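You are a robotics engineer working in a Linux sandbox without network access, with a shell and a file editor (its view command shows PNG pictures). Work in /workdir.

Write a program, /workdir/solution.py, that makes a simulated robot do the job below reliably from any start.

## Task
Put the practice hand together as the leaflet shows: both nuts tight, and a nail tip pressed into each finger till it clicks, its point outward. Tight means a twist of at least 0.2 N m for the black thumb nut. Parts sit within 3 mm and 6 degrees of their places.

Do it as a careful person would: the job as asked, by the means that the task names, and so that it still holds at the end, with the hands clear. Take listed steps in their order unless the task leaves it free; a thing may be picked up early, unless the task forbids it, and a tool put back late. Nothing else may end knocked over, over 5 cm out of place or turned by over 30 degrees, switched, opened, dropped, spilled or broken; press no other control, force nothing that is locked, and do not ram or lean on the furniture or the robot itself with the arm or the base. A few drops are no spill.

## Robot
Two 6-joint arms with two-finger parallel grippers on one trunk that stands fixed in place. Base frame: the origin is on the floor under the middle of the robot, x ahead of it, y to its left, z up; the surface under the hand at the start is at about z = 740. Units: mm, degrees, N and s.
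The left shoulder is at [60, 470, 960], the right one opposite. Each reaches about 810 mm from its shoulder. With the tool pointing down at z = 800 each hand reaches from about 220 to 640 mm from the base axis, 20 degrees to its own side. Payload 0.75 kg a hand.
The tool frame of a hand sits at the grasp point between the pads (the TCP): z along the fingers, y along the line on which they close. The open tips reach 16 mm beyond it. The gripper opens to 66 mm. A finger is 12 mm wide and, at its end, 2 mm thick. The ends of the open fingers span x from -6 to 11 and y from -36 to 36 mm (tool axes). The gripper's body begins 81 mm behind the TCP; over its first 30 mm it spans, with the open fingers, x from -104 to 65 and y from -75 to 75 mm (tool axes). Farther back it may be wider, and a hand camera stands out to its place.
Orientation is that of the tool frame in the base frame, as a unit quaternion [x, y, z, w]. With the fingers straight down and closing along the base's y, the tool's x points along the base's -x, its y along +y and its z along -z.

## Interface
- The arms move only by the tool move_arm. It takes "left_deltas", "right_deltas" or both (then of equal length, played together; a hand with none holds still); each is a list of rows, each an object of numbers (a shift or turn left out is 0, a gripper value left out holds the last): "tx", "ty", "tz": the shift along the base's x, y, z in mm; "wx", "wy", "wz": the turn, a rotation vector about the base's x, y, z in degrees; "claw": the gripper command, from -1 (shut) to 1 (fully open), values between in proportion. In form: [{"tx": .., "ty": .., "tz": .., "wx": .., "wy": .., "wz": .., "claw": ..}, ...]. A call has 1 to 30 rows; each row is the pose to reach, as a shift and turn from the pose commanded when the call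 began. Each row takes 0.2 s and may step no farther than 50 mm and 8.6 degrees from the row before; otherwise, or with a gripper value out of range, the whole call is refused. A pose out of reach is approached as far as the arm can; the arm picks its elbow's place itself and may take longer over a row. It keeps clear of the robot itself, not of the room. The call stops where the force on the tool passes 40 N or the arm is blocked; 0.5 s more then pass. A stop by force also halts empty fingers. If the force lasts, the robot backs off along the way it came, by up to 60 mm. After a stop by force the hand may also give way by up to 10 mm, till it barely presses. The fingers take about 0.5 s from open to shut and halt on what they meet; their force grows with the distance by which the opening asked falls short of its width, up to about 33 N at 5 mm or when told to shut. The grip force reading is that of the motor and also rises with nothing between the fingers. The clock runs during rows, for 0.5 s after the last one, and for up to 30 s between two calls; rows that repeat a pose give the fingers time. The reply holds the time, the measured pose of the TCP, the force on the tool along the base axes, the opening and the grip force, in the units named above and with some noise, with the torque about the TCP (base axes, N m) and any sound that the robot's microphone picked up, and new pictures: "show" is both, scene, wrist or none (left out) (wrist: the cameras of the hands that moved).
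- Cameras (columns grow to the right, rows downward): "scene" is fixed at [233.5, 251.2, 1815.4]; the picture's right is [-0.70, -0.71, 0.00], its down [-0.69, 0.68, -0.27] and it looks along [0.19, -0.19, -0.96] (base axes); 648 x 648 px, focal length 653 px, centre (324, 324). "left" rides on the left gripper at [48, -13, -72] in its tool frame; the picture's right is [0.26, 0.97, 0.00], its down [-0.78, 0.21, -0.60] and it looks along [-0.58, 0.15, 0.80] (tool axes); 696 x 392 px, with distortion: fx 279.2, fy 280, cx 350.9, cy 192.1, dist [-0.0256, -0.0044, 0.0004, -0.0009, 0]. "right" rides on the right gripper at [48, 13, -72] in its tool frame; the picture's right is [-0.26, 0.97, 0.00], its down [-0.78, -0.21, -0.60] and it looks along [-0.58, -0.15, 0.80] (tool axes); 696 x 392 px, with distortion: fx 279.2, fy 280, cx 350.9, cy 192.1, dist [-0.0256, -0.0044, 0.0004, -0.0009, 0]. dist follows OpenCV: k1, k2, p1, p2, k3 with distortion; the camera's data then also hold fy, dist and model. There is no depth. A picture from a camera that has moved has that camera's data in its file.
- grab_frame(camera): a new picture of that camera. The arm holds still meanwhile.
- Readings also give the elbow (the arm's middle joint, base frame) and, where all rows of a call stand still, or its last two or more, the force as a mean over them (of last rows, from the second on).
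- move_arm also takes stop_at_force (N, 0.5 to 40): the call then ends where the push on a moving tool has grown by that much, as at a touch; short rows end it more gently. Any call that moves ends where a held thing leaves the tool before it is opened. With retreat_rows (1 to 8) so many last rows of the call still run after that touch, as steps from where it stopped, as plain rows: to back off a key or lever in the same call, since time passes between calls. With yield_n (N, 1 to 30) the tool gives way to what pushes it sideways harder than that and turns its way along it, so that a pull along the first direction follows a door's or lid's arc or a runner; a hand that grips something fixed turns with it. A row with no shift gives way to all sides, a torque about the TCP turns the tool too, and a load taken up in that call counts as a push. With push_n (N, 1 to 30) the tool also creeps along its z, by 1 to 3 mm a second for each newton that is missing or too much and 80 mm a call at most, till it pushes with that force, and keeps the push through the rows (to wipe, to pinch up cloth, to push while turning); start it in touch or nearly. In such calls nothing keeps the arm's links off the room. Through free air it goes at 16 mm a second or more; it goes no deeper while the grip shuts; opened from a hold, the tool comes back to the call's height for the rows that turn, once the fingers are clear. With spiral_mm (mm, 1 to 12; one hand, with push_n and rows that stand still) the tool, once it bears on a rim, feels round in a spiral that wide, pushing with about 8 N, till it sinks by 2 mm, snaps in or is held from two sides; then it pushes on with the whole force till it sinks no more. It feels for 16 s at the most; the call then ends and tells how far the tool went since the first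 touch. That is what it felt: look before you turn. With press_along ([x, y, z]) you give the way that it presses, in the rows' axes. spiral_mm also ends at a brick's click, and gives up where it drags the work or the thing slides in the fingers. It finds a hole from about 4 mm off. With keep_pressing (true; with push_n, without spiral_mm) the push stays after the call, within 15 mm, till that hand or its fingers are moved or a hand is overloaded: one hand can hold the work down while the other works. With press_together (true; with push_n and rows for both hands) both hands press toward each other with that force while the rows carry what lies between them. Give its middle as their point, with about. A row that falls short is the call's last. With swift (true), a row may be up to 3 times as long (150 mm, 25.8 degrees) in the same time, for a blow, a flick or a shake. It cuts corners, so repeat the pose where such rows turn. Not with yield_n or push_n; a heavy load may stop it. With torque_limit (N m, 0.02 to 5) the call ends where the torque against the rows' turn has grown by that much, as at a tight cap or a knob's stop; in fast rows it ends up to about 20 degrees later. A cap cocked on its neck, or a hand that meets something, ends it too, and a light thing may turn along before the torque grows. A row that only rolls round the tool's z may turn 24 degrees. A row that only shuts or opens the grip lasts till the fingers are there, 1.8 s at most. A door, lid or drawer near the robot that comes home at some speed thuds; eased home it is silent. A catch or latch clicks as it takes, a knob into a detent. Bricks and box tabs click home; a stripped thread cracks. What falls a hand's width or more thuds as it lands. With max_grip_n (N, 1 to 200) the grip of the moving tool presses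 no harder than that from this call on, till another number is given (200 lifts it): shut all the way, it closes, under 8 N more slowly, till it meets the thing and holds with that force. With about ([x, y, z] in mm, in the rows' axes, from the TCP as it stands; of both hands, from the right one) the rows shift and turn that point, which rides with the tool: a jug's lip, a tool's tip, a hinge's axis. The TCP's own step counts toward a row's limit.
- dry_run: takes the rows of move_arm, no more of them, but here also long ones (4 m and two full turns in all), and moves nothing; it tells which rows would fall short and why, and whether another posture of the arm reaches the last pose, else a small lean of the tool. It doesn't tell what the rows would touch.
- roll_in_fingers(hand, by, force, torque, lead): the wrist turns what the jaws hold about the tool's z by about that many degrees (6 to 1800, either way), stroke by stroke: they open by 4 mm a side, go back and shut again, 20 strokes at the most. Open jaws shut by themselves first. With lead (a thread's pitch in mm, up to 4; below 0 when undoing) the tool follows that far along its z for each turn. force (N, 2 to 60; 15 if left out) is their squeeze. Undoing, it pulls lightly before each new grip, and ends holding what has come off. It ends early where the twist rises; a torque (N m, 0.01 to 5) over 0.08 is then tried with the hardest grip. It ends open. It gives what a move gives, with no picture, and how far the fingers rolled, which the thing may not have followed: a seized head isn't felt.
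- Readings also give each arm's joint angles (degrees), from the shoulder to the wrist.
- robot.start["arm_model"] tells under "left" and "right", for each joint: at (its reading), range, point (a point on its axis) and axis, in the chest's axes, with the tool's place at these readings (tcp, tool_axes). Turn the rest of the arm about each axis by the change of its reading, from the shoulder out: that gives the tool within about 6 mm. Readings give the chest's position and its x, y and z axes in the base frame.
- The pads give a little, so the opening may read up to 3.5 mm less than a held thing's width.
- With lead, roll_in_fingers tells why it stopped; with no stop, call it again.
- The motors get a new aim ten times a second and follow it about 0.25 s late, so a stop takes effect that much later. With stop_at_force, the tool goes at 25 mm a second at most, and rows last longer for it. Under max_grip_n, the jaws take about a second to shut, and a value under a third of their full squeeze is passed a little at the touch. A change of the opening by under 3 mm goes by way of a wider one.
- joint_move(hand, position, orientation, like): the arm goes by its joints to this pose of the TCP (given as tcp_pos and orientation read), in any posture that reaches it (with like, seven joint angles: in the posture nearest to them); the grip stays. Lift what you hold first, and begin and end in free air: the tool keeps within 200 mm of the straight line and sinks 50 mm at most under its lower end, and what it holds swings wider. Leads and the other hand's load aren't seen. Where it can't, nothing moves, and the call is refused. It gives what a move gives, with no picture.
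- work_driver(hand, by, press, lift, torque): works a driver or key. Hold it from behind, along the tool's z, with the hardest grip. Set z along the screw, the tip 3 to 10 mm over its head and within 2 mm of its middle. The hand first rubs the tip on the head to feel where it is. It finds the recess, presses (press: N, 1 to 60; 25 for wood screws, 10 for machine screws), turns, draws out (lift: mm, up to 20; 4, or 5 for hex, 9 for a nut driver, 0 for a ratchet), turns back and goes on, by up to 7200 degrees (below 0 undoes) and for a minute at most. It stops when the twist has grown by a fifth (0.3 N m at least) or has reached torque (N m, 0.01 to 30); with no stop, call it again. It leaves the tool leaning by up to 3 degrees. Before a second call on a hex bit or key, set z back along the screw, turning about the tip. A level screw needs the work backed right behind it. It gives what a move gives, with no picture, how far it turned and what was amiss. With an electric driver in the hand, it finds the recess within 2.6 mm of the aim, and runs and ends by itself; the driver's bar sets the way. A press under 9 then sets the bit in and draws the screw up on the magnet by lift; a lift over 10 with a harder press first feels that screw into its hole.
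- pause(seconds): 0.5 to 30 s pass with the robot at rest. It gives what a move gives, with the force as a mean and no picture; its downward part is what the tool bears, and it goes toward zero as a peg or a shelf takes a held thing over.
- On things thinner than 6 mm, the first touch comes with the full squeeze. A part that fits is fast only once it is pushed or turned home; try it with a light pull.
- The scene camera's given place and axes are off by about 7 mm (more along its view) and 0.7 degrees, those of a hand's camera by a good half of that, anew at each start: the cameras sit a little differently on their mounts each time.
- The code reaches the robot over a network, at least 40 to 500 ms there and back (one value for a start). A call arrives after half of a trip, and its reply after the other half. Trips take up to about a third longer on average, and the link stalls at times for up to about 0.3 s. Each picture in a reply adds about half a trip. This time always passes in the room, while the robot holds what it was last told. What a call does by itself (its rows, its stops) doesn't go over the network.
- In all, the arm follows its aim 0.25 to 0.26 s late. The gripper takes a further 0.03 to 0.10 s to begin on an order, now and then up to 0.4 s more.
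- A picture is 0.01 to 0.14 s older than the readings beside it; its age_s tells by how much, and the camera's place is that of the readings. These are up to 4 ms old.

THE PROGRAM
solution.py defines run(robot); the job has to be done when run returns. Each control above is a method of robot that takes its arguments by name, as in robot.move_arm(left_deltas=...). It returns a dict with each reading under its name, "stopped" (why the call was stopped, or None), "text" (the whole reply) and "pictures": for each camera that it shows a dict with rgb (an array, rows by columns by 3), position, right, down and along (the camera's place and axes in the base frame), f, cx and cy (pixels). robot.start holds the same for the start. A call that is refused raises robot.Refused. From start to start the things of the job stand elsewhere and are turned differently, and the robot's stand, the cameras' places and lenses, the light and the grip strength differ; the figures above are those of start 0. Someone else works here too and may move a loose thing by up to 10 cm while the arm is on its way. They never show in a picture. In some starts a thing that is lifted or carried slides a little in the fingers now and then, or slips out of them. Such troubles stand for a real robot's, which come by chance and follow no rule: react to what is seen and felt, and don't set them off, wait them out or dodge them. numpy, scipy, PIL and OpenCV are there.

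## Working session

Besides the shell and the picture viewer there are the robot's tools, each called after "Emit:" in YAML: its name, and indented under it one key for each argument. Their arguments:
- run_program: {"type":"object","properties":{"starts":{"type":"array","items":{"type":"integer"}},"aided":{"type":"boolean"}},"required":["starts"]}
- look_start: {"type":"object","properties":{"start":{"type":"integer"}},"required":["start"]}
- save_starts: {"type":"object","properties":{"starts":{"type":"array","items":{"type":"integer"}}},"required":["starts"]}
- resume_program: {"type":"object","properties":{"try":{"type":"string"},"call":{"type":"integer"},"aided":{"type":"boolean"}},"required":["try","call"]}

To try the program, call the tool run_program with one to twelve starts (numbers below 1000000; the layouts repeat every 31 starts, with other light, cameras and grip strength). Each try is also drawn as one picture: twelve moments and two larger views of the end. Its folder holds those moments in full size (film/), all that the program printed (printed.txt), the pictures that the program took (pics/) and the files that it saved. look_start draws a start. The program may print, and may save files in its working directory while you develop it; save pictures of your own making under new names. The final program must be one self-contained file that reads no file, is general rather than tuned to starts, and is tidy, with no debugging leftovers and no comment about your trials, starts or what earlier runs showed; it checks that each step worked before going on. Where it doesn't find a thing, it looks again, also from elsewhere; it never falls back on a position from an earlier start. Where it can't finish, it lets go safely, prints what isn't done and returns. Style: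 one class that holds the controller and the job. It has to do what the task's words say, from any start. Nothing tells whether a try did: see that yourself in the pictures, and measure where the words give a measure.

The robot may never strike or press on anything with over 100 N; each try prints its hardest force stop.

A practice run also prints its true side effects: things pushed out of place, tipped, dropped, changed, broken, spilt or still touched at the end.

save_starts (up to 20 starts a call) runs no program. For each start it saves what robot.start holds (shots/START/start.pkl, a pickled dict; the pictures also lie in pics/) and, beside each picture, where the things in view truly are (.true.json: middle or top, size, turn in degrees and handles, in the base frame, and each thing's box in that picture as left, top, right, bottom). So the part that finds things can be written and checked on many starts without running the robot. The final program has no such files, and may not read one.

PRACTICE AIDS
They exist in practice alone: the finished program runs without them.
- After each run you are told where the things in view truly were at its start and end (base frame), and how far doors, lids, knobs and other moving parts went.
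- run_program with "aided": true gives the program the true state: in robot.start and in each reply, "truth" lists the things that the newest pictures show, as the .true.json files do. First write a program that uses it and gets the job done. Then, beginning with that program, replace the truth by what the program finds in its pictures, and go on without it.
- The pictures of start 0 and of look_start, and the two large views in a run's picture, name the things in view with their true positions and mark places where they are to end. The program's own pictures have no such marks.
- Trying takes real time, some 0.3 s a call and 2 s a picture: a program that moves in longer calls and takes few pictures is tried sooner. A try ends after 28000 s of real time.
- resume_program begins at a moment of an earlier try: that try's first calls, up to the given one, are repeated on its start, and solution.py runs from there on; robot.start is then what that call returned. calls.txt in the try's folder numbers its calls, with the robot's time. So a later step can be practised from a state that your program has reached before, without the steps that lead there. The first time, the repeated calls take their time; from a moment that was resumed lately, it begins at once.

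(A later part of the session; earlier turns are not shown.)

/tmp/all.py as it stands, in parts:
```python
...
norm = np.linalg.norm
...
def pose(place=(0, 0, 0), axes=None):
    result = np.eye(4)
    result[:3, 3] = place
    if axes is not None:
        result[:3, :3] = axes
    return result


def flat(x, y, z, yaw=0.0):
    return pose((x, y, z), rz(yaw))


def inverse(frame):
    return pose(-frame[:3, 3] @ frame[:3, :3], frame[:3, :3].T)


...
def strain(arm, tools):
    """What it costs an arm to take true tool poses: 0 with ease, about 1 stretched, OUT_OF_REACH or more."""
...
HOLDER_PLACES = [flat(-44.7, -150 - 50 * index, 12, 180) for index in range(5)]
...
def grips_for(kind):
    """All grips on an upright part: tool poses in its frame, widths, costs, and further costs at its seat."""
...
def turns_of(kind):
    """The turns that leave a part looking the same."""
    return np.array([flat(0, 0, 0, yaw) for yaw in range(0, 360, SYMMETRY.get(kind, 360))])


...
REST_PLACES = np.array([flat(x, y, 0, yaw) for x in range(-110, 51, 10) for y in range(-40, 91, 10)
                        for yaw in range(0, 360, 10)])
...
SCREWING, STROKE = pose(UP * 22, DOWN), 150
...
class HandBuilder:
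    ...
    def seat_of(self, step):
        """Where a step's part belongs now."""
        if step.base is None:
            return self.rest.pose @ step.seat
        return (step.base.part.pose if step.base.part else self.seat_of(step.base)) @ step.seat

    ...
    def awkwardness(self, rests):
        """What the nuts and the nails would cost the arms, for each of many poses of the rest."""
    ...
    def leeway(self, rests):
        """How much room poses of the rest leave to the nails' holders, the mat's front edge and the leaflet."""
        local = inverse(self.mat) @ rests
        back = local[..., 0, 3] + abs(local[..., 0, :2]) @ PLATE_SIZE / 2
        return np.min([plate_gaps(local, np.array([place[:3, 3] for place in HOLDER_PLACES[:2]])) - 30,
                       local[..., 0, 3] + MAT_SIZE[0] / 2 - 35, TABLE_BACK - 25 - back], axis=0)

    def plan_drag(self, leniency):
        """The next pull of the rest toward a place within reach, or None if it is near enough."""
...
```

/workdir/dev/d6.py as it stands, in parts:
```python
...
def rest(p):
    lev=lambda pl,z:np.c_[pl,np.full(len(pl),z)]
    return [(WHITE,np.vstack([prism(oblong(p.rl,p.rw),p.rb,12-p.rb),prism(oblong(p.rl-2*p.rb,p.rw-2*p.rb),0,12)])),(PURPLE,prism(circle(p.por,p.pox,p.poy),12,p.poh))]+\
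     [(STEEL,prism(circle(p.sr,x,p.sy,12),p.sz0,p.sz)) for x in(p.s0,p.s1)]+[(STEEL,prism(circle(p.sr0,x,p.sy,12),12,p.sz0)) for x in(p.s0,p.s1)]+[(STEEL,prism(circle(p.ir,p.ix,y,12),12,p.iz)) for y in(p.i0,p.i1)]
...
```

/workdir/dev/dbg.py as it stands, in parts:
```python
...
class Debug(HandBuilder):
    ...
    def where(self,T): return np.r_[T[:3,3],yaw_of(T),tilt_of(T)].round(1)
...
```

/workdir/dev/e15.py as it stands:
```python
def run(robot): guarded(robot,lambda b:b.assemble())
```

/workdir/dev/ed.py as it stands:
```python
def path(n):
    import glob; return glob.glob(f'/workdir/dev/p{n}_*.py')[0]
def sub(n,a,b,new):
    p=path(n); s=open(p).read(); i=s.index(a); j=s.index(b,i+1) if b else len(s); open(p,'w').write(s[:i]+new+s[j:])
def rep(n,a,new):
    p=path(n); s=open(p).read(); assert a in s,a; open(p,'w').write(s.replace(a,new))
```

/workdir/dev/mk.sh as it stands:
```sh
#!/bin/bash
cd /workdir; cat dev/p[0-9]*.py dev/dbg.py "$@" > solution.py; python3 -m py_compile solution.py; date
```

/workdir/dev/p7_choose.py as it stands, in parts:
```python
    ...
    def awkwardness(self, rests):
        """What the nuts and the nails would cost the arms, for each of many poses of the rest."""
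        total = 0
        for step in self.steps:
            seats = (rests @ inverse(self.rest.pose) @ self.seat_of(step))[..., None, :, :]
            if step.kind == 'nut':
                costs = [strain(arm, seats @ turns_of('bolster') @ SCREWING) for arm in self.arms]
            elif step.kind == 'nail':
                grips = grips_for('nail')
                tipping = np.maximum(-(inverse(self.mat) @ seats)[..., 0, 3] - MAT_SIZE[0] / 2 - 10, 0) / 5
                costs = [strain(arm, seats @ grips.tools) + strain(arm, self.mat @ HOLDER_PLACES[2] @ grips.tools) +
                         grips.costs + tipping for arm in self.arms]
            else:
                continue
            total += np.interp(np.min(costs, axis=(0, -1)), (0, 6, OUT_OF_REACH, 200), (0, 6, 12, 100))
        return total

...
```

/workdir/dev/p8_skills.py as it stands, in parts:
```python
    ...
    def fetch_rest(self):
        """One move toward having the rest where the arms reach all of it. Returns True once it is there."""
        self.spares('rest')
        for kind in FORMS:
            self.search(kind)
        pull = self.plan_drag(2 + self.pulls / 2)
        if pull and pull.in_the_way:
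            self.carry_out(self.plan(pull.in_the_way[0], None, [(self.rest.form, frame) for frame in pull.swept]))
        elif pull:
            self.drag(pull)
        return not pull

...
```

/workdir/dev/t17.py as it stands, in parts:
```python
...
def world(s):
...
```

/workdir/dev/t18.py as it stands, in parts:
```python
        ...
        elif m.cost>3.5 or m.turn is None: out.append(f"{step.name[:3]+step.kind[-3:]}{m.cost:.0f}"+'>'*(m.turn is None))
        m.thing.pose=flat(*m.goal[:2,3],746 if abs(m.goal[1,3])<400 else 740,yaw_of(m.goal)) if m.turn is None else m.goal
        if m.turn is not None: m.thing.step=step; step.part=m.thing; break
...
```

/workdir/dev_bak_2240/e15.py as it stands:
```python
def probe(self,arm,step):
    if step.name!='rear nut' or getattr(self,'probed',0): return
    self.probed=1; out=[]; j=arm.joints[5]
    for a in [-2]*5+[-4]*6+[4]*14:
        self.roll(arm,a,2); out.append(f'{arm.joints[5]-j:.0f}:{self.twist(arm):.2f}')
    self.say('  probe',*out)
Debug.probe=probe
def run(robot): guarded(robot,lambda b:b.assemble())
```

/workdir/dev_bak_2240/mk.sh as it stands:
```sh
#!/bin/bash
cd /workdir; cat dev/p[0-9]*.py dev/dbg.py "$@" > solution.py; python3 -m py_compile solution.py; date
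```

```bash
cd /workdir/dev; cat > t35.py <<'EOF'
# reach of seats for rest placements
from t17 import *
np.set_printoptions(precision=1,suppress=True,linewidth=200)
s=int(sys.argv[1]); b=world(s); print(b.mat[:3,3],[(t.kind,t.pose[:2,3].round()) for t in b.things if t.kind=='nut'])
places=b.mat@REST_PLACES; places=places[b.leeway(places)>3]; aw=b.awkwardness(places)
def detail(P):
    b.rest.pose=P; out=[]
    for st in b.steps:
        g=grips_for(st.kind); T=(b.seat_of(st)@turns_of(st.kind))[:,None]@g.tools; U=T.copy(); U[...,2,3]+=st.entry+10
        c=[(np.maximum(strain(a,T),strain(a,U))+g.costs+g.seating).min() for a in b.arms]
        out.append('/'.join('-' if x>=50 else f'{x:.0f}' for x in c))
        if st.kind=='nut': out.append('t'+'/'.join('-' if x>=50 else f'{x:.0f}' for x in [strain(a,b.seat_of(st)@turns_of('bolster')@SCREWING).min() for a in b.arms]))
    return ' '.join(out)
idx=np.argsort(aw); seen=[]
for i in idx:
    w=b.where(inverse(b.mat)@places[i])[[0,1,3]]
    if all(norm((w-o)*[1,1,2])>28 for o in seen):
        seen.append(w); print(w,aw[i].round(1),detail(places[i]))
    if len(seen)>13: break
EOF
python3 t35.py 19; python3 t35.py 29 | head -4; python3 t35.py 16 | head -8
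```

```text
[558.  20. 746.] [('nut', array([ 394., -176.])), ('nut', array([ 418., -111.]))]
[ -90.   20. -100.] 8.1 0/- 0/2 2/0 0/3 0/2 1/1 1/1 1/2 1/3 0/- 0/- t0/- 0/2 t1/- 0/2 3/0 5/0 6/1 7/3
[ -90.   40. -110.] 8.9 0/- 0/2 1/1 0/4 0/5 0/1 1/2 1/2 1/2 0/- 0/- t0/- 0/2 t1/- 0/4 1/0 3/0 5/1 6/2
[-110.   10.  -90.] 10.9 0/4 0/1 3/0 0/3 0/1 0/1 1/1 1/2 1/4 0/- 0/3 t0/- 0/1 t1/- 0/1 3/0 4/0 5/1 5/4
[-110.   40. -100.] 11.9 0/- 0/2 1/1 0/3 0/2 0/1 0/1 0/2 1/3 0/- 0/- t0/- 0/2 t0/- 0/2 1/0 2/0 3/1 4/3
[-110.   20. -110.] 11.9 0/6 0/2 1/0 0/2 0/2 0/1 1/1 1/1 1/1 0/- 0/5 t0/- 0/2 t1/- 0/2 1/0 3/0 5/0 6/1
[ -90.   70. -110.] 13.3 0/- 0/4 1/3 0/6 0/9 0/2 0/3 0/2 1/4 0/- 0/- t0/- 0/4 t0/- 0/7 0/1 1/1 3/2 4/4
[ -70.   40. -100.] 14.5 0/- 0/3 2/1 0/6 0/3 1/2 1/2 1/3 1/9 0/- 0/- t0/- 0/3 t1/- 0/3 3/0 5/1 6/2 7/7
[-110.   40. -120.] 15.4 0/- 0/2 0/1 0/3 0/7 0/1 0/1 1/1 1/1 0/- 0/- t0/- 0/2 t0/- 0/6 0/0 1/0 3/0 5/1
[-110.   70. -100.] 15.8 0/- 0/3 1/1 0/5 0/5 0/2 0/2 0/2 0/6 0/- 0/- t0/- 0/3 t0/- 0/4 0/0 1/1 2/2 2/5
[ -90.   20. -120.] 22.3 0/- 0/2 1/0 2/3 0/6 1/1 2/1 2/1 2/1 1/- 0/- t1/- 0/2 t-/- 0/4 1/0 6/0 13/0 -/1
[-90.  40. -90.] 24.4 0/- 0/3 2/1 0/7 0/2 0/1 0/2 1/3 1/- 0/- 0/- t0/- 0/3 t0/- 0/2 2/0 4/1 4/3 4/-
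[-90.  10. -80.] 24.7 0/4 0/2 -/1 0/5 0/1 1/1 1/2 1/4 1/- 0/- 0/4 t0/- 0/2 t1/- 0/0 4/0 6/1 6/3 5/-
[-110.  -10.  -70.] 26.2 0/2 0/1 -/0 0/3 0/1 1/0 1/1 1/3 1/- 0/- 0/2 t0/- 0/1 t1/- 1/0 4/0 6/0 5/3 7/-
[-110.    0. -120.] 26.7 0/4 0/1 1/0 2/2 0/2 1/1 2/1 2/1 2/1 1/- 0/4 t1/- 0/1 t-/- 0/2 2/0 6/0 12/0 13/0
[558.  20. 746.] [('nut', array([ 464., -114.])), ('nut', array([ 439., -404.]))]
[ -90.   20. -100.] 8.1 0/- 0/2 2/0 0/3 0/2 1/1 1/1 1/2 1/3 0/- 0/- t0/- 0/2 t1/- 0/2 3/0 5/0 6/1 7/3
[ -90.   40. -110.] 8.9 0/- 0/2 1/1 0/4 0/5 0/1 1/2 1/2 1/2 0/- 0/- t0/- 0/2 t1/- 0/4 1/0 3/0 5/1 6/2
[-110.   10.  -90.] 10.9 0/4 0/1 3/0 0/3 0/1 0/1 1/1 1/2 1/4 0/- 0/3 t0/- 0/1 t1/- 0/1 3/0 4/0 5/1 5/4
[458. -30. 746.] [('nut', array([ 283., -314.])), ('nut', array([ 349., -175.]))]
[ -80.   40. -100.] 0.5 0/2 0/1 1/0 0/1 0/1 0/0 0/0 0/0 0/0 0/- 0/2 t0/- 0/1 t0/- 0/0 1/0 2/0 3/0 3/0
[-80.  20. -90.] 0.6 0/1 0/0 4/0 0/1 0/0 0/0 0/0 0/0 1/0 0/2 0/1 t0/- 0/0 t0/2 0/0 2/0 4/0 4/0 4/0
[-90.  10. -70.] 0.6 0/1 0/0 -/0 0/0 0/0 0/0 0/0 0/0 0/0 0/1 0/1 t0/- 0/0 t0/0 0/0 3/0 4/0 5/0 5/0
[ -90.   60. -110.] 1.0 0/2 0/1 0/0 0/1 0/1 0/0 0/0 0/0 0/0 0/- 0/2 t0/- 0/1 t0/- 0/1 0/0 1/0 2/0 2/0
[-60.  40. -90.] 1.0 0/2 0/1 3/0 0/1 0/1 0/0 0/0 0/0 1/1 0/- 0/2 t0/- 0/1 t0/- 0/0 2/0 3/0 4/0 4/1
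[ -80.   30. -120.] 1.0 0/1 0/0 1/0 0/1 0/1 0/0 0/0 1/0 1/0 0/- 0/1 t0/- 0/0 t0/- 0/0 1/0 2/0 4/0 4/0
[ -60.   50. -110.] 1.0 0/2 0/1 1/0 0/1 0/1 0/0 0/0 0/0 1/0 0/- 0/2 t0/- 0/1 t0/- 0/1 1/0 2/0 3/0 4/0
```

```bash
cd /workdir/dev; sed -i "s/746 if abs(m.goal\[1,3\])<400 else 740/m.goal[2,3] if tilt_of(m.goal)<1 else 746/; s/2+k\/4/1.5+np.sum([o[0]=='P' for o in out])\/3/" t18.py; python3 - <<'EOF'
from t17 import *
np.set_printoptions(precision=1,suppress=True,linewidth=200)
b=world(16); b.rest.pose=b.mat@flat(-104,32,0,-54); st=b.steps[-1]; g=grips_for('nail'); T=b.seat_of(st)@g.tools; U=T.copy(); U[...,2,3]+=16
a=b.arms[1]; print(b.seat_of(st)[:3,3]); print(g.costs); print(strain(a,T)); print(strain(a,U))
for h in HOLDER_PLACES: print(strain(a,b.mat@h@g.tools))
EOF
```

```text
[442.8 -18.9 797.2]
[ 2.   2.4  2.4  3.4  3.4  4.8  4.8  6.3  6.3  8.1  8.1 10.2  0.   0.4  0.4  1.4  1.4  2.8  2.8  4.3  4.3  6.1  6.1  8.2]
[51.8 52.1  1.7 53.1  1.8 54.4 52.  55.8 52.6 56.6 53.3 54.3 51.8  1.7 52.1  1.8 52.9 52.1 54.1 52.7 55.7 53.5 56.4 57.3]
[52.  52.2 51.9 53.1 51.9 54.7 52.  55.6 52.4 56.4 53.1 54.  52.  51.9 52.2 51.9 52.9 52.  54.2 52.6 55.5 53.3 56.2 57. ]
[ 0.2  0.2  0.2  0.1  0.2  0.1  0.2  0.1  0.2 50.1  0.2  1.   0.1  0.   0.1  0.   0.1  0.   0.1  0.   0.1  0.2 50.2 50.2]
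[ 0.2  0.2  0.2  0.2  0.2  0.1  0.3 50.1  0.3 50.1  0.4  0.3  0.   0.   0.1  0.   0.1  0.   0.1  0.  50.1  0.  50.2 50.2]
[ 0.2  0.2  0.3  0.2  0.5 50.1  0.6 50.1  0.7 50.   0.7  0.7  0.   0.   0.1  0.   0.1  0.  50.1  0.  50.2  0.  50.2 50.3]
[ 0.4  0.2  0.7 50.2  0.9 50.1  0.9 50.1  1.  50.   1.   1.   0.   0.   0.   0.  50.1  0.  50.1  0.  50.2  0.  50.2 50.9]
[ 0.9  0.4 51.1 50.2 51.2 50.1 51.2 50.  51.2 50.  51.2 51.2  0.   0.   0.   0.  50.1  0.  50.1  0.  50.2  0.  50.8 51.2]
```

```bash
cd /workdir/dev; python3 - <<'EOF'
from ed import *
rep(7,'''        """What the nuts and the nails would cost the arms, for each of many poses of the rest."""
        total = 0
        for step in self.steps:
            seats = (rests @''','''        """What the nuts and the nails would cost the arms, with a margin, for each of many poses of the rest."""
        total, margin = 0, pose([6, 0, 16])
        for step in self.steps:
            seats = (margin @ rests @''')
rep(8,"self.plan_drag(2 + self.pulls / 2)","self.plan_drag(1.5 + self.pulls / 3)")
EOF
(timeout 500 python3 t18.py 19 19 29 29 19 29 > /tmp/o1 2>&1 &) ; timeout 500 python3 t18.py 16 5 7 8 22 23 3 14 2>&1 | cut -c1-190; sleep 20; cut -c1-190 /tmp/o1; bash mk.sh dev/e15.py
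```

```text
16 [-95.  21. -82.] P7 ~ris0 P10 P9 =0.9 5s froser4 bolter7> thuumb7> 11s
5 [-93.   5. -81.] ~ris0 ~pal0 P9 P5 P9 ~sho0 P4 =0.8 7s bolter7> 11s
7 [-89.   8. -88.] P7 P10 P4 P4 =1.0 4s litger8> 9s
8 [-104.    4.  -90.] P10 P4 P9 =4.9 3s 8s
22 [-98.  38. -86.] ~pal0 P9 P9 P10 =4.0 4s ringer6> litger4 9s
23 [-91.   1. -89.] ~nut0 P4 =0.8 3s ringer5> 8s
3 [ -86.   19. -104.] ~pal0 P10 P4 ~nut0 P10 =2.0 6s ringer6> 11s
14 [ -82.   24. -113.] P4 ~pal0 P10 ~nut0 P6 P4 =1.0 6s 11s
19 [-108.   16. -110.] ~nut0 P10 P3 P4 ~ris0 P2 P2 =9.7 7s palalm4> thuumb8> reanut5 13s
19 [-106.   18. -100.] ~nut0 P10 P4 P4 ~ris0 P4 P2 P1 =8.7 7s palalm4> thuumb7> litger5 reanut5 12s
29 [-99.  19. -99.] ~pal0 ~nut0 P10 ~ris0 P10 P4 P6 P1 ~ris0 P1 P1 =8.7 10s ringer12> litger8> litger4 domome6> reanut5 15s
29 [-103.   22. -100.] ~pal0 ~nut0 P10 ~ris0 P10 P4 P4 ~ris0 P2 =8.8 8s ringer12> litger7> litger4 domome6> reanut5 14s
19 [-106.   20. -105.] ~nut0 P10 P5 P3 P1 ~ris0 P3 P2 =8.4 8s palalm4> thuumb7> litger4 reanut5 14s
29 [-104.   22. -101.] ~pal0 ~nut0 P10 ~ris0 P10 P9 P1 ~ris0 P1 P1 =8.7 9s ringer12> litger7> litger4 domome6> reanut5 15s
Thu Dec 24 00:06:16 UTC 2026
```

Emit:
run_program:
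  starts: [35,40,42,50,51,52,53,55,56,59,61,65]

```text
start 35: the program ran to its end; ended at 1749 s after 991 calls; force stops 0; side effects: hand tip on the floor; picture: runs/029_start35/film.png
truly, at the start (base frame, mm): hand rest middle [477.0, 42.0, 784.0], turned -93.0 degrees; round riser middle [444.0, 218.0, 755.0], turned -102.0 degrees; round riser middle [270.0, 116.0, 749.0], turned -67.0 degrees; finger bolster middle [370.0, 362.0, 760.0], turned -125.0 degrees; palm shell middle [542.0, 219.0, 755.0], turned -93.0 degrees; practice thumb middle [324.0, -151.0, 755.0], turned -2.0 degrees; medium practice finger middle [552.0, -113.0, 755.0], turned -71.0 degrees; long practice finger middle [454.0, -361.0, 753.0], turned 98.0 degrees; medium practice finger middle [339.0, -249.0, 755.0], turned 50.0 degrees; short practice finger middle [322.0, -379.0, 749.0], turned -104.0 degrees; domed hand shell middle [489.0, 404.0, 753.0], turned 178.0 degrees; black thumb nut middle [593.0, -327.0, 752.0], turned 57.0 degrees; black thumb nut middle [490.0, -269.0, 752.0], turned 4.0 degrees; red nail tip middle [418.0, -111.0, 757.0], turned -93.0 degrees; red nail tip middle [415.0, -160.0, 757.0], turned -93.0 degrees; red nail tip middle [413.0, -210.0, 757.0], turned -93.0 degrees
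truly, at the end (base frame, mm): hand rest middle [408.0, 52.0, 784.0], turned -10.0 degrees; finger bolster middle [403.0, -30.0, 772.0], turned 170.0 degrees; palm shell middle [425.0, 95.0, 785.0], turned -11.0 degrees; practice thumb middle [362.0, 79.0, 795.0], turned -59.0 degrees; medium practice finger middle [421.0, -1.0, 795.0], turned -6.0 degrees; long practice finger middle [393.0, -2.0, 795.0], turned -14.0 degrees; medium practice finger middle [367.0, 10.0, 795.0], turned -24.0 degrees; short practice finger middle [450.0, 1.0, 795.0], turned 7.0 degrees; domed hand shell middle [425.0, 96.0, 801.0], turned -10.0 degrees; black thumb nut middle [422.0, 76.0, 815.0], turned 14.0 degrees; black thumb nut middle [434.0, 141.0, 815.0], turned -88.0 degrees; red nail tip middle [417.0, -41.0, 797.0], turned -11.0 degrees; red nail tip middle [351.0, -27.0, 796.0], turned -26.0 degrees; red nail tip middle [383.0, -46.0, 796.0], turned -14.0 degrees; red nail tip middle [332.0, 62.0, 797.0], turned -60.0 degrees
Not done: fit the nail of the little finger, and the 0 steps after it.
wall 2419 cpu 101

start 40: the program ran to its end; ended at 1358 s after 761 calls; force stops 0; side effects: none; picture: runs/029_start40/film.png
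truly, at the start (base frame, mm): hand rest middle [461.0, 25.0, 784.0], turned -90.0 degrees; round riser middle [296.0, 178.0, 752.0], turned -112.0 degrees; round riser middle [284.0, 31.0, 749.0], turned 111.0 degrees; finger bolster middle [404.0, 393.0, 760.0], turned 119.0 degrees; palm shell middle [562.0, 192.0, 755.0], turned -72.0 degrees; practice thumb middle [562.0, -115.0, 755.0], turned -108.0 degrees; medium practice finger middle [331.0, -148.0, 755.0], turned 114.0 degrees; long practice finger middle [455.0, -413.0, 749.0], turned -84.0 degrees; medium practice finger middle [321.0, -364.0, 755.0], turned 42.0 degrees; short practice finger middle [616.0, -243.0, 749.0], turned -179.0 degrees; domed hand shell middle [568.0, 397.0, 753.0], turned -62.0 degrees; black thumb nut middle [530.0, -170.0, 752.0], turned 27.0 degrees; black thumb nut middle [341.0, -208.0, 752.0], turned 69.0 degrees; red nail tip middle [408.0, -130.0, 757.0], turned -90.0 degrees; red nail tip middle [408.0, -180.0, 757.0], turned -90.0 degrees; red nail tip middle [408.0, -230.0, 757.0], turned -90.0 degrees
truly, at the end (base frame, mm): hand rest middle [414.0, 39.0, 784.0], turned -11.0 degrees; finger bolster middle [408.0, -43.0, 772.0], turned -11.0 degrees; palm shell middle [431.0, 82.0, 785.0], turned -12.0 degrees; practice thumb middle [368.0, 66.0, 795.0], turned -59.0 degrees; medium practice finger middle [427.0, -15.0, 795.0], turned -6.0 degrees; long practice finger middle [397.0, -15.0, 795.0], turned -16.0 degrees; medium practice finger middle [371.0, -3.0, 795.0], turned -25.0 degrees; short practice finger middle [454.0, -14.0, 795.0], turned 4.0 degrees; domed hand shell middle [432.0, 82.0, 801.0], turned -11.0 degrees; black thumb nut middle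 [428.0, 63.0, 815.0], turned -79.0 degrees; black thumb nut middle [441.0, 128.0, 815.0], turned -82.0 degrees; red nail tip middle [457.0, -47.0, 797.0], turned 5.0 degrees; red nail tip middle [423.0, -54.0, 796.0], turned -8.0 degrees; red nail tip middle [385.0, -59.0, 796.0], turned -17.0 degrees; red nail tip middle [354.0, -39.0, 796.0], turned -26.0 degrees; red nail tip middle [338.0, 49.0, 798.0], turned -60.0 degrees
The practice hand is put together.
wall 1970 cpu 60

start 42: the program ran to its end; ended at 1772 s after 909 calls; force stops 1, the hardest at 40 N; side effects: none; picture: runs/029_start42/film.png
truly, at the start (base frame, mm): hand rest middle [461.0, 25.0, 784.0], turned -90.0 degrees; round riser middle [285.0, 201.0, 749.0], turned 105.0 degrees; round riser middle [527.0, 484.0, 749.0], turned -147.0 degrees; finger bolster middle [364.0, 382.0, 760.0], turned -36.0 degrees; palm shell middle [554.0, 204.0, 755.0], turned 67.0 degrees; practice thumb middle [600.0, -155.0, 755.0], turned -64.0 degrees; medium practice finger middle [328.0, -128.0, 755.0], turned 88.0 degrees; long practice finger middle [617.0, -346.0, 753.0], turned -158.0 degrees; medium practice finger middle [484.0, -162.0, 755.0], turned 54.0 degrees; short practice finger middle [455.0, -90.0, 755.0], turned 92.0 degrees; domed hand shell middle [517.0, 340.0, 753.0], turned -90.0 degrees; black thumb nut middle [332.0, 149.0, 752.0], turned 21.0 degrees; black thumb nut middle [333.0, -339.0, 752.0], turned -95.0 degrees; red nail tip middle [408.0, -130.0, 757.0], turned -90.0 degrees; red nail tip middle [408.0, -180.0, 757.0], turned -90.0 degrees; red nail tip middle [408.0, -230.0, 757.0], turned -90.0 degrees
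truly, at the end (base frame, mm): hand rest middle [366.0, 62.0, 784.0], turned -26.0 degrees; finger bolster middle [338.0, -16.0, 772.0], turned -26.0 degrees; palm shell middle [395.0, 99.0, 785.0], turned -27.0 degrees; practice thumb middle [329.0, 102.0, 795.0], turned -77.0 degrees; medium practice finger middle [365.0, 6.0, 795.0], turned -20.0 degrees; long practice finger middle [337.0, 14.0, 795.0], turned -30.0 degrees; medium practice finger middle [315.0, 33.0, 795.0], turned -40.0 degrees; short practice finger middle [392.0, 2.0, 795.0], turned -10.0 degrees; domed hand shell middle [396.0, 99.0, 801.0], turned -26.0 degrees; black thumb nut middle [416.0, 141.0, 815.0], turned -20.0 degrees; black thumb nut middle [387.0, 82.0, 815.0], turned 52.0 degrees; red nail tip middle [351.0, -31.0, 796.0], turned -25.0 degrees; red nail tip middle [335.0, -135.0, 751.0], turned -179.0 degrees; red nail tip middle [314.0, -26.0, 796.0], turned -32.0 degrees; red nail tip middle [296.0, 94.0, 796.0], turned -77.0 degrees; red nail tip middle [289.0, 2.0, 797.0], turned -40.0 degrees
Not done: fit the nail of the little finger, and the 0 steps after it.
wall 2369 cpu 70

start 50: the program ran to its end; ended at 2821 s after 1522 calls; force stops 0; side effects: none; picture: runs/029_start50/film.png
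truly, at the start (base frame, mm): hand rest middle [561.0, 25.0, 784.0], turned -90.0 degrees; round riser middle [395.0, 235.0, 752.0], turned -25.0 degrees; round riser middle [395.0, 164.0, 752.0], turned 16.0 degrees; finger bolster middle [464.0, 338.0, 760.0], turned -136.0 degrees; palm shell middle [617.0, 205.0, 755.0], turned -90.0 degrees; practice thumb middle [713.0, -274.0, 754.0], turned 94.0 degrees; medium practice finger middle [412.0, -383.0, 749.0], turned -117.0 degrees; long practice finger middle [603.0, -253.0, 755.0], turned -148.0 degrees; medium practice finger middle [521.0, -466.0, 749.0], turned 118.0 degrees; short practice finger middle [445.0, -201.0, 755.0], turned 163.0 degrees; domed hand shell middle [646.0, 435.0, 751.0], turned 23.0 degrees; black thumb nut middle [394.0, -176.0, 746.0], turned 163.0 degrees; black thumb nut middle [418.0, -111.0, 752.0], turned -94.0 degrees; red nail tip middle [508.0, -130.0, 757.0], turned -90.0 degrees; red nail tip middle [508.0, -180.0, 757.0], turned -90.0 degrees; red nail tip middle [508.0, -230.0, 757.0], turned -90.0 degrees
truly, at the end (base frame, mm): hand rest middle [486.0, 5.0, 784.0], turned -11.0 degrees; round riser middle [514.0, 95.0, 767.0], turned 1.0 degrees; finger bolster middle [481.0, -77.0, 772.0], turned -11.0 degrees; palm shell middle [504.0, 48.0, 785.0], turned -12.0 degrees; practice thumb middle [441.0, 32.0, 795.0], turned -59.0 degrees; medium practice finger middle [446.0, -37.0, 795.0], turned -23.0 degrees; long practice finger middle [471.0, -50.0, 795.0], turned -15.0 degrees; medium practice finger middle [501.0, -49.0, 795.0], turned -3.0 degrees; short practice finger middle [530.0, -47.0, 795.0], turned 9.0 degrees; domed hand shell middle [505.0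, 48.0, 801.0], turned -11.0 degrees; black thumb nut middle [501.0, 29.0, 815.0], turned -132.0 degrees; black thumb nut middle [514.0, 94.0, 815.0], turned 141.0 degrees; red nail tip middle [430.0, -114.0, 757.0], turned 28.0 degrees; red nail tip middle [498.0, -89.0, 796.0], turned -9.0 degrees; red nail tip middle [459.0, -94.0, 796.0], turned -16.0 degrees; red nail tip middle [430.0, -74.0, 796.0], turned -24.0 degrees
Not done: fit the nail of the little finger, and the 0 steps after it.
wall 3178 cpu 170

start 51: the program ran to its end; ended at 1479 s after 816 calls; force stops 0; side effects: none; picture: runs/029_start51/film.png
truly, at the start (base frame, mm): hand rest middle [461.0, 25.0, 784.0], turned -90.0 degrees; round riser middle [291.0, 97.0, 749.0], turned 28.0 degrees; round riser middle [270.0, 171.0, 749.0], turned 15.0 degrees; finger bolster middle [315.0, 360.0, 760.0], turned -99.0 degrees; palm shell middle [517.0, 205.0, 755.0], turned -90.0 degrees; practice thumb middle [622.0, -267.0, 749.0], turned -176.0 degrees; medium practice finger middle [475.0, -443.0, 749.0], turned -58.0 degrees; long practice finger middle [556.0, -123.0, 755.0], turned 99.0 degrees; medium practice finger middle [616.0, -361.0, 754.0], turned -126.0 degrees; short practice finger middle [334.0, -282.0, 755.0], turned 70.0 degrees; domed hand shell middle [480.0, 382.0, 753.0], turned 129.0 degrees; black thumb nut middle [334.0, -385.0, 746.0], turned 58.0 degrees; black thumb nut middle [321.0, -112.0, 752.0], turned -16.0 degrees; red nail tip middle [408.0, -130.0, 757.0], turned -90.0 degrees; red nail tip middle [408.0, -180.0, 757.0], turned -90.0 degrees; red nail tip middle [408.0, -230.0, 757.0], turned -90.0 degrees
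truly, at the end (base frame, mm): hand rest middle [392.0, 32.0, 784.0], turned -9.0 degrees; finger bolster middle [388.0, -51.0, 772.0], turned -9.0 degrees; palm shell middle [408.0, 76.0, 785.0], turned -10.0 degrees; practice thumb middle [345.0, 59.0, 795.0], turned -59.0 degrees; medium practice finger middle [351.0, -11.0, 795.0], turned -22.0 degrees; long practice finger middle [376.0, -22.0, 795.0], turned -15.0 degrees; medium practice finger middle [405.0, -21.0, 795.0], turned -6.0 degrees; short practice finger middle [435.0, -18.0, 795.0], turned 8.0 degrees; domed hand shell middle [409.0, 76.0, 801.0], turned -9.0 degrees; black thumb nut middle [406.0, 57.0, 815.0], turned 176.0 degrees; black thumb nut middle [416.0, 123.0, 815.0], turned -41.0 degrees; red nail tip middle [440.0, -51.0, 796.0], turned 5.0 degrees; red nail tip middle [401.0, -60.0, 796.0], turned -10.0 degrees; red nail tip middle [365.0, -66.0, 796.0], turned -15.0 degrees; red nail tip middle [336.0, -48.0, 796.0], turned -23.0 degrees; red nail tip middle [316.0, 41.0, 798.0], turned -58.0 degrees
The practice hand is put together.
wall 2088 cpu 61

start 52: the program ran to its end; ended at 1418 s after 748 calls; force stops 0; side effects: none; picture: runs/029_start52/film.png
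truly, at the start (base frame, mm): hand rest middle [500.0, -52.0, 784.0], turned -72.0 degrees; round riser middle [275.0, 203.0, 749.0], turned -39.0 degrees; round riser middle [321.0, -40.0, 755.0], turned -122.0 degrees; finger bolster middle [402.0, 330.0, 760.0], turned 103.0 degrees; palm shell middle [524.0, 133.0, 755.0], turned -90.0 degrees; practice thumb middle [480.0, -486.0, 749.0], turned -36.0 degrees; medium practice finger middle [350.0, -250.0, 755.0], turned -18.0 degrees; long practice finger middle [344.0, -472.0, 753.0], turned 173.0 degrees; medium practice finger middle [299.0, -136.0, 753.0], turned 148.0 degrees; short practice finger middle [553.0, -266.0, 755.0], turned 24.0 degrees; domed hand shell middle [599.0, 287.0, 753.0], turned -108.0 degrees; black thumb nut middle [274.0, -226.0, 746.0], turned 124.0 degrees; black thumb nut middle [609.0, -351.0, 752.0], turned -54.0 degrees; red nail tip middle [413.0, -202.0, 757.0], turned -90.0 degrees; red nail tip middle [412.0, -252.0, 757.0], turned -90.0 degrees; red nail tip middle [412.0, -302.0, 757.0], turned -90.0 degrees
truly, at the end (base frame, mm): hand rest middle [362.0, 12.0, 784.0], turned -14.0 degrees; finger bolster middle [351.0, -70.0, 772.0], turned -14.0 degrees; palm shell middle [382.0, 54.0, 785.0], turned -15.0 degrees; practice thumb middle [317.0, 42.0, 795.0], turned -63.0 degrees; medium practice finger middle [317.0, -28.0, 795.0], turned -29.0 degrees; long practice finger middle [343.0, -42.0, 795.0], turned -18.0 degrees; medium practice finger middle [371.0, -43.0, 795.0], turned -10.0 degrees; short practice finger middle [400.0, -43.0, 795.0], turned 2.0 degrees; domed hand shell middle [382.0, 55.0, 801.0], turned -14.0 degrees; black thumb nut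 middle [393.0, 100.0, 815.0], turned -24.0 degrees; black thumb nut middle [378.0, 35.0, 815.0], turned -41.0 degrees; red nail tip middle [401.0, -76.0, 796.0], turned 1.0 degrees; red nail tip middle [364.0, -82.0, 797.0], turned -12.0 degrees; red nail tip middle [329.0, -86.0, 796.0], turned -17.0 degrees; red nail tip middle [298.0, -63.0, 797.0], turned -29.0 degrees; red nail tip middle [286.0, 26.0, 797.0], turned -64.0 degrees
The practice hand is put together.
wall 2112 cpu 61

start 53: the program ran to its end; ended at 1516 s after 927 calls; force stops 0; side effects: none; picture: runs/029_start53/film.png
truly, at the start (base frame, mm): hand rest middle [433.0, 48.0, 784.0], turned 93.0 degrees; round riser middle [594.0, 71.0, 755.0], turned 158.0 degrees; round riser middle [514.0, -87.0, 755.0], turned 176.0 degrees; finger bolster middle [397.0, 402.0, 760.0], turned -27.0 degrees; palm shell middle [333.0, 249.0, 755.0], turned 121.0 degrees; practice thumb middle [567.0, -319.0, 755.0], turned 156.0 degrees; medium practice finger middle [619.0, -193.0, 753.0], turned 157.0 degrees; long practice finger middle [303.0, -261.0, 754.0], turned -77.0 degrees; medium practice finger middle [489.0, -187.0, 755.0], turned 107.0 degrees; short practice finger middle [340.0, -108.0, 755.0], turned -108.0 degrees; domed hand shell middle [557.0, 371.0, 753.0], turned -171.0 degrees; black thumb nut middle [266.0, -107.0, 746.0], turned -54.0 degrees; black thumb nut middle [413.0, -460.0, 746.0], turned -48.0 degrees; red nail tip middle [409.0, -121.0, 757.0], turned -90.0 degrees; red nail tip middle [409.0, -171.0, 757.0], turned -90.0 degrees; red nail tip middle [409.0, -221.0, 757.0], turned -90.0 degrees
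truly, at the end (base frame, mm): hand rest middle [370.0, 82.0, 784.0], turned 4.0 degrees; finger bolster middle [386.0, 2.0, 772.0], turned -176.0 degrees; palm shell middle [376.0, 128.0, 785.0], turned 3.0 degrees; practice thumb middle [317.0, 99.0, 795.0], turned -49.0 degrees; medium practice finger middle [396.0, 34.0, 795.0], turned 9.0 degrees; long practice finger middle [368.0, 26.0, 795.0], turned 0.0 degrees; medium practice finger middle [339.0, 31.0, 795.0], turned -11.0 degrees; short practice finger middle [423.0, 43.0, 795.0], turned 21.0 degrees; domed hand shell middle [376.0, 129.0, 801.0], turned 4.0 degrees; black thumb nut middle [373.0, 176.0, 815.0], turned 99.0 degrees; black thumb nut middle [378.0, 110.0, 815.0], turned 118.0 degrees; red nail tip middle [435.0, 12.0, 797.0], turned 19.0 degrees; red nail tip middle [402.0, -5.0, 796.0], turned 7.0 degrees; red nail tip middle [368.0, -19.0, 797.0], turned -5.0 degrees; red nail tip middle [331.0, -8.0, 797.0], turned -11.0 degrees; red nail tip middle [292.0, 76.0, 798.0], turned -48.0 degrees
The practice hand is put together.
wall 2299 cpu 64

start 55: the program ran to its end; ended at 2029 s after 1168 calls; force stops 0; side effects: none; picture: runs/029_start55/film.png
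truly, at the start (base frame, mm): hand rest middle [461.0, 25.0, 784.0], turned -90.0 degrees; round riser middle [269.0, -51.0, 749.0], turned 70.0 degrees; round riser middle [302.0, 10.0, 753.0], turned 76.0 degrees; finger bolster middle [434.0, 341.0, 760.0], turned 159.0 degrees; palm shell middle [517.0, 205.0, 755.0], turned -90.0 degrees; practice thumb middle [527.0, -290.0, 755.0], turned 94.0 degrees; medium practice finger middle [600.0, -171.0, 755.0], turned -10.0 degrees; long practice finger middle [570.0, -453.0, 749.0], turned 172.0 degrees; medium practice finger middle [289.0, -331.0, 749.0], turned -164.0 degrees; short practice finger middle [355.0, -362.0, 755.0], turned -12.0 degrees; domed hand shell middle [595.0, 379.0, 753.0], turned -94.0 degrees; black thumb nut middle [613.0, -248.0, 750.0], turned 112.0 degrees; black thumb nut middle [316.0, -249.0, 752.0], turned 68.0 degrees; red nail tip middle [408.0, -130.0, 757.0], turned -90.0 degrees; red nail tip middle [408.0, -180.0, 757.0], turned -90.0 degrees; red nail tip middle [408.0, -230.0, 757.0], turned -90.0 degrees
truly, at the end (base frame, mm): hand rest middle [380.0, 39.0, 784.0], turned 1.0 degrees; finger bolster middle [391.0, -42.0, 772.0], turned 1.0 degrees; palm shell middle [389.0, 85.0, 785.0], turned 1.0 degrees; practice thumb middle [329.0, 58.0, 795.0], turned -52.0 degrees; medium practice finger middle [404.0, -11.0, 795.0], turned 5.0 degrees; long practice finger middle [375.0, -17.0, 795.0], turned -6.0 degrees; medium practice finger middle [348.0, -11.0, 795.0], turned -14.0 degrees; short practice finger middle [432.0, -3.0, 795.0], turned 17.0 degrees; domed hand shell middle [390.0, 86.0, 801.0], turned 1.0 degrees; black thumb nut middle [390.0,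 67.0, 815.0], turned 114.0 degrees; black thumb nut middle [389.0, 133.0, 815.0], turned -85.0 degrees; red nail tip middle [370.0, -62.0, 797.0], turned -8.0 degrees; red nail tip middle [503.0, -111.0, 750.0], turned -60.0 degrees; red nail tip middle [407.0, -50.0, 796.0], turned 4.0 degrees; red nail tip middle [338.0, -49.0, 796.0], turned -14.0 degrees; red nail tip middle [302.0, 37.0, 798.0], turned -52.0 degrees
Not done: fit the nail of the little finger, and the 0 steps after it.
wall 2765 cpu 83

start 56: the program ran to its end; ended at 735 s after 330 calls; force stops 8, the hardest at 41 N; side effects: none; picture: runs/029_start56/film.png
truly, at the start (base frame, mm): hand rest middle [477.0, 32.0, 784.0], turned -90.0 degrees; round riser middle [285.0, 91.0, 749.0], turned 178.0 degrees; round riser middle [284.0, 199.0, 749.0], turned 116.0 degrees; finger bolster middle [351.0, 309.0, 760.0], turned 95.0 degrees; palm shell middle [534.0, 212.0, 755.0], turned -90.0 degrees; practice thumb middle [315.0, -371.0, 751.0], turned -152.0 degrees; medium practice finger middle [446.0, -381.0, 749.0], turned -88.0 degrees; long practice finger middle [542.0, -332.0, 755.0], turned -90.0 degrees; medium practice finger middle [575.0, -240.0, 755.0], turned 79.0 degrees; short practice finger middle [343.0, -149.0, 755.0], turned -85.0 degrees; domed hand shell middle [520.0, 424.0, 752.0], turned 141.0 degrees; black thumb nut middle [282.0, -263.0, 746.0], turned 131.0 degrees; black thumb nut middle [544.0, -446.0, 746.0], turned -94.0 degrees; red nail tip middle [423.0, -123.0, 757.0], turned -90.0 degrees; red nail tip middle [422.0, -173.0, 757.0], turned -90.0 degrees; red nail tip middle [422.0, -223.0, 757.0], turned -90.0 degrees
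truly, at the end (base frame, mm): hand rest middle [392.0, 52.0, 784.0], turned -13.0 degrees; finger bolster middle [383.0, -31.0, 772.0], turned -13.0 degrees; palm shell middle [412.0, 94.0, 785.0], turned -13.0 degrees; practice thumb middle [315.0, -371.0, 751.0], turned -152.0 degrees; medium practice finger middle [446.0, -381.0, 749.0], turned -88.0 degrees; long practice finger middle [542.0, -332.0, 755.0], turned -90.0 degrees; medium practice finger middle [575.0, -240.0, 755.0], turned 79.0 degrees; short practice finger middle [343.0, -149.0, 755.0], turned -85.0 degrees; domed hand shell middle [520.0, 425.0, 752.0], turned 141.0 degrees; black thumb nut middle [282.0, -263.0, 746.0], turned 131.0 degrees; black thumb nut middle [544.0, -446.0, 746.0], turned -94.0 degrees; red nail tip middle [423.0, -123.0, 757.0], turned -90.0 degrees; red nail tip middle [422.0, -173.0, 757.0], turned -90.0 degrees; red nail tip middle [422.0, -223.0, 757.0], turned -90.0 degrees; red nail tip middle [422.0, -273.0, 757.0], turned -90.0 degrees; red nail tip middle [422.0, -323.0, 757.0], turned -90.0 degrees
Not done: fit the thumb, and the 14 steps after it.
wall 972 cpu 53

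start 59: the program ran to its end; ended at 2045 s after 1051 calls; force stops 0; side effects: none; picture: runs/029_start59/film.png
truly, at the start (base frame, mm): hand rest middle [511.0, -25.0, 784.0], turned -90.0 degrees; round riser middle [399.0, -177.0, 755.0], turned -11.0 degrees; round riser middle [673.0, 180.0, 749.0], turned -76.0 degrees; finger bolster middle [383.0, 257.0, 760.0], turned -42.0 degrees; palm shell middle [567.0, 155.0, 755.0], turned -90.0 degrees; practice thumb middle [658.0, -390.0, 755.0], turned 44.0 degrees; medium practice finger middle [556.0, -459.0, 749.0], turned 82.0 degrees; long practice finger middle [374.0, -396.0, 755.0], turned -166.0 degrees; medium practice finger middle [572.0, -284.0, 755.0], turned -90.0 degrees; short practice finger middle [505.0, -171.0, 755.0], turned -2.0 degrees; domed hand shell middle [543.0, 365.0, 753.0], turned -135.0 degrees; black thumb nut middle [338.0, -72.0, 746.0], turned -101.0 degrees; black thumb nut middle [433.0, -419.0, 752.0], turned -122.0 degrees; red nail tip middle [458.0, -180.0, 757.0], turned -90.0 degrees; red nail tip middle [458.0, -230.0, 757.0], turned -90.0 degrees; red nail tip middle [458.0, -280.0, 757.0], turned -90.0 degrees
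truly, at the end (base frame, mm): hand rest middle [406.0, 29.0, 784.0], turned -14.0 degrees; finger bolster middle [397.0, -54.0, 772.0], turned 166.0 degrees; palm shell middle [426.0, 71.0, 785.0], turned -14.0 degrees; practice thumb middle [362.0, 58.0, 795.0], turned -62.0 degrees; medium practice finger middle [418.0, -25.0, 795.0], turned -8.0 degrees; long practice finger middle [389.0, -25.0, 795.0], turned -18.0 degrees; medium practice finger middle [364.0, -11.0, 795.0], turned -27.0 degrees; short practice finger middle [446.0, -25.0, 795.0], turned 3.0 degrees; domed hand shell middle [427.0, 71.0, 801.0], turned -14.0 degrees; black thumb nut middle [422.0, 53.0, 815.0], turned 89.0 degrees; black thumb nut middle [438.0, 117.0, 815.0], turned 83.0 degrees; red nail tip middle [448.0, -58.0, 796.0], turned 3.0 degrees; red nail tip middle [412.0, -64.0, 796.0], turned -12.0 degrees; red nail tip middle [375.0, -68.0, 796.0], turned -19.0 degrees; red nail tip middle [345.0, -46.0, 796.0], turned -28.0 degrees; red nail tip middle [332.0, 42.0, 797.0], turned -62.0 degrees
The practice hand is put together.
wall 2562 cpu 111

start 61: the program ran to its end; ended at 1464 s after 827 calls; force stops 0; side effects: none; picture: runs/029_start61/film.png
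truly, at the start (base frame, mm): hand rest middle [466.0, 34.0, 784.0], turned -90.0 degrees; round riser middle [358.0, -126.0, 755.0], turned -19.0 degrees; round riser middle [433.0, 424.0, 754.0], turned -113.0 degrees; finger bolster middle [361.0, 241.0, 760.0], turned -169.0 degrees; palm shell middle [522.0, 215.0, 755.0], turned -90.0 degrees; practice thumb middle [287.0, -86.0, 752.0], turned -34.0 degrees; medium practice finger middle [534.0, -118.0, 755.0], turned 115.0 degrees; long practice finger middle [503.0, -299.0, 755.0], turned -75.0 degrees; medium practice finger middle [533.0, -223.0, 755.0], turned 89.0 degrees; short practice finger middle [278.0, -294.0, 749.0], turned -16.0 degrees; domed hand shell middle [524.0, 332.0, 753.0], turned 94.0 degrees; black thumb nut middle [488.0, -440.0, 746.0], turned -14.0 degrees; black thumb nut middle [337.0, -421.0, 746.0], turned 9.0 degrees; red nail tip middle [413.0, -121.0, 757.0], turned -90.0 degrees; red nail tip middle [413.0, -171.0, 757.0], turned -90.0 degrees; red nail tip middle [413.0, -221.0, 757.0], turned -90.0 degrees
truly, at the end (base frame, mm): hand rest middle [387.0, 75.0, 784.0], turned -6.0 degrees; finger bolster middle [387.0, -8.0, 772.0], turned -6.0 degrees; palm shell middle [402.0, 119.0, 785.0], turned -7.0 degrees; practice thumb middle [340.0, 98.0, 795.0], turned -56.0 degrees; medium practice finger middle [405.0, 22.0, 795.0], turned -2.0 degrees; long practice finger middle [376.0, 19.0, 795.0], turned -10.0 degrees; medium practice finger middle [348.0, 30.0, 795.0], turned -22.0 degrees; short practice finger middle [433.0, 26.0, 795.0], turned 10.0 degrees; domed hand shell middle [402.0, 119.0, 801.0], turned -6.0 degrees; black thumb nut middle [400.0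, 100.0, 815.0], turned 100.0 degrees; black thumb nut middle [407.0, 166.0, 815.0], turned -5.0 degrees; red nail tip middle [438.0, -7.0, 796.0], turned 8.0 degrees; red nail tip middle [404.0, -18.0, 796.0], turned -1.0 degrees; red nail tip middle [368.0, -26.0, 797.0], turned -11.0 degrees; red nail tip middle [334.0, -7.0, 797.0], turned -22.0 degrees; red nail tip middle [311.0, 79.0, 798.0], turned -57.0 degrees
The practice hand is put together.
wall 2056 cpu 62

start 65: the program ran to its end; ended at 1552 s after 993 calls; force stops 0; side effects: none; picture: runs/029_start65/film.png
truly, at the start (base frame, mm): hand rest middle [471.0, 40.0, 784.0], turned -90.0 degrees; round riser middle [297.0, 370.0, 749.0], turned 129.0 degrees; round riser middle [310.0, 244.0, 753.0], turned 142.0 degrees; finger bolster middle [409.0, 418.0, 760.0], turned -84.0 degrees; palm shell middle [526.0, 221.0, 755.0], turned -90.0 degrees; practice thumb middle [313.0, -102.0, 754.0], turned -65.0 degrees; medium practice finger middle [596.0, -99.0, 755.0], turned 73.0 degrees; long practice finger middle [606.0, -349.0, 755.0], turned 177.0 degrees; medium practice finger middle [323.0, -358.0, 755.0], turned -39.0 degrees; short practice finger middle [564.0, -217.0, 755.0], turned -146.0 degrees; domed hand shell middle [522.0, 408.0, 753.0], turned -165.0 degrees; black thumb nut middle [402.0, -447.0, 746.0], turned -58.0 degrees; black thumb nut middle [319.0, -38.0, 752.0], turned -131.0 degrees; red nail tip middle [419.0, -115.0, 757.0], turned -90.0 degrees; red nail tip middle [419.0, -165.0, 757.0], turned -90.0 degrees; red nail tip middle [420.0, -215.0, 757.0], turned -90.0 degrees
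truly, at the end (base frame, mm): hand rest middle [382.0, 76.0, 784.0], turned -9.0 degrees; finger bolster middle [379.0, -7.0, 772.0], turned 170.0 degrees; palm shell middle [399.0, 120.0, 785.0], turned -10.0 degrees; practice thumb middle [335.0, 103.0, 795.0], turned -59.0 degrees; medium practice finger middle [396.0, 23.0, 795.0], turned -6.0 degrees; long practice finger middle [367.0, 21.0, 795.0], turned -14.0 degrees; medium practice finger middle [342.0, 33.0, 795.0], turned -22.0 degrees; short practice finger middle [425.0, 26.0, 795.0], turned 7.0 degrees; domed hand shell middle [399.0, 120.0, 801.0], turned -9.0 degrees; black thumb nut middle [396.0, 101.0, 815.0], turned 163.0 degrees; black thumb nut middle [407.0, 166.0, 815.0], turned 78.0 degrees; red nail tip middle [428.0, -7.0, 797.0], turned 6.0 degrees; red nail tip middle [392.0, -16.0, 798.0], turned -7.0 degrees; red nail tip middle [356.0, -23.0, 796.0], turned -14.0 degrees; red nail tip middle [327.0, -4.0, 796.0], turned -23.0 degrees; red nail tip middle [306.0, 85.0, 797.0], turned -58.0 degrees
The practice hand is put together.
wall 2445 cpu 66
```

```bash
cd /workdir/dev; cat tb.sh; bash tb.sh 29 | cut -c1-700
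```

```text
#!/bin/bash
# troubles per start
for d in /workdir/runs/$(printf %03d $1)_start*; do echo "${d##*_start}: $(grep -E 'TROUBLE' $d/trace.txt | sed -E 's/^\[([0-9]+) [0-9]+\] TROUBLE (the )?/\1 /' | cut -c1-60 | awk '{n=$1; $1=""; if($0==l)c++; else {if(l!="")printf "%s%s%s; ",f,l,(c>1?" x"c:""); l=$0;c=1;f=n}} END{printf "%s%s%s",f,l,(c>1?" x"c:"")}')"; done
35: 216 bolster slipped out of the jaws; 236 bolster has shifted in the jaws; 767 nail slipped out of the jaws; 857 nail is out of reach x5; 906 nail is not where it was x4; 960 jaws missed the nail x4
40: 152 riser is not where it was; 488 stopped in row 8 (left hand): the held thing left the to
42: 672 nail slipped out of the jaws; 725 nail of the little finger has shifted in the jaws; 733 nail does not lie as it was put down; 777 nail of the little finger has shifted in the jaws; 785 nail does not lie as it was put down; 805 nail of the little finger has shifted in the jaws; 813 nail does not lie as it was put down; 832 nail of the little finger has shifted in the jaws; 842 nail is not where it was; 859 stopped in row 1 (right hand): the force on the tool pas; 872 nail of the little finger has shifted in the jaws; 880 nail does not lie as it was put down; 898 nail of the little finger has shifted in the jaws; 906 nail does not lie as it was put down
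50: 90 palm is not where it was; 234 front riser has shifted in the jaws; 621 stopped in row 3 (left hand): the held thing left the to; 911 rest is not where it was; 919 nail does not lie as it was put down; 979 no rest is to be found x11
51: 204 bolster has shifted in the jaws; 424 dome slipped out of the jaws
52: 
53: 
55: 289 jaws did not get round the medium finger; 941 nail of the middle finger does not go on; 982 nail of the middle finger has shifted in the jaws; 990 nail does not lie as it was put down; 1051 nail is out of reach x8; 1125 nail is not where it was x5
56: 228 palm slipped out of the jaws; 266 stopped in row 14 (right hand): the arm was blocked; the; 271 stopped in row 20 (right hand): the arm was blocked; the; 276 stopped in row 21 (right hand): the force on the tool pa; 281 stopped in row 20 (right hand): the arm was blocked (han; 286 stopped in row 20 (right hand): the force on the tool pa; 291 stopped in row 19 (right hand): the force on the tool pa x2; 301 stopped in row 20 (right hand): the arm was blocked (han; 306 stopped in row 19 (right hand): the force on the tool pa x2; 316 stopped in row 20 (right hand): the force on the tool pa; 321 stopped in row 19 (right hand): the force on the tool pa; 326 stopped in row 20 (right hand): 
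59: 69 palm slipped out of the jaws; 430 front riser has shifted in the jaws; 1017 nail of the little finger has shifted in the jaws
61: 
65: 956 nail of the little finger does not go on
```

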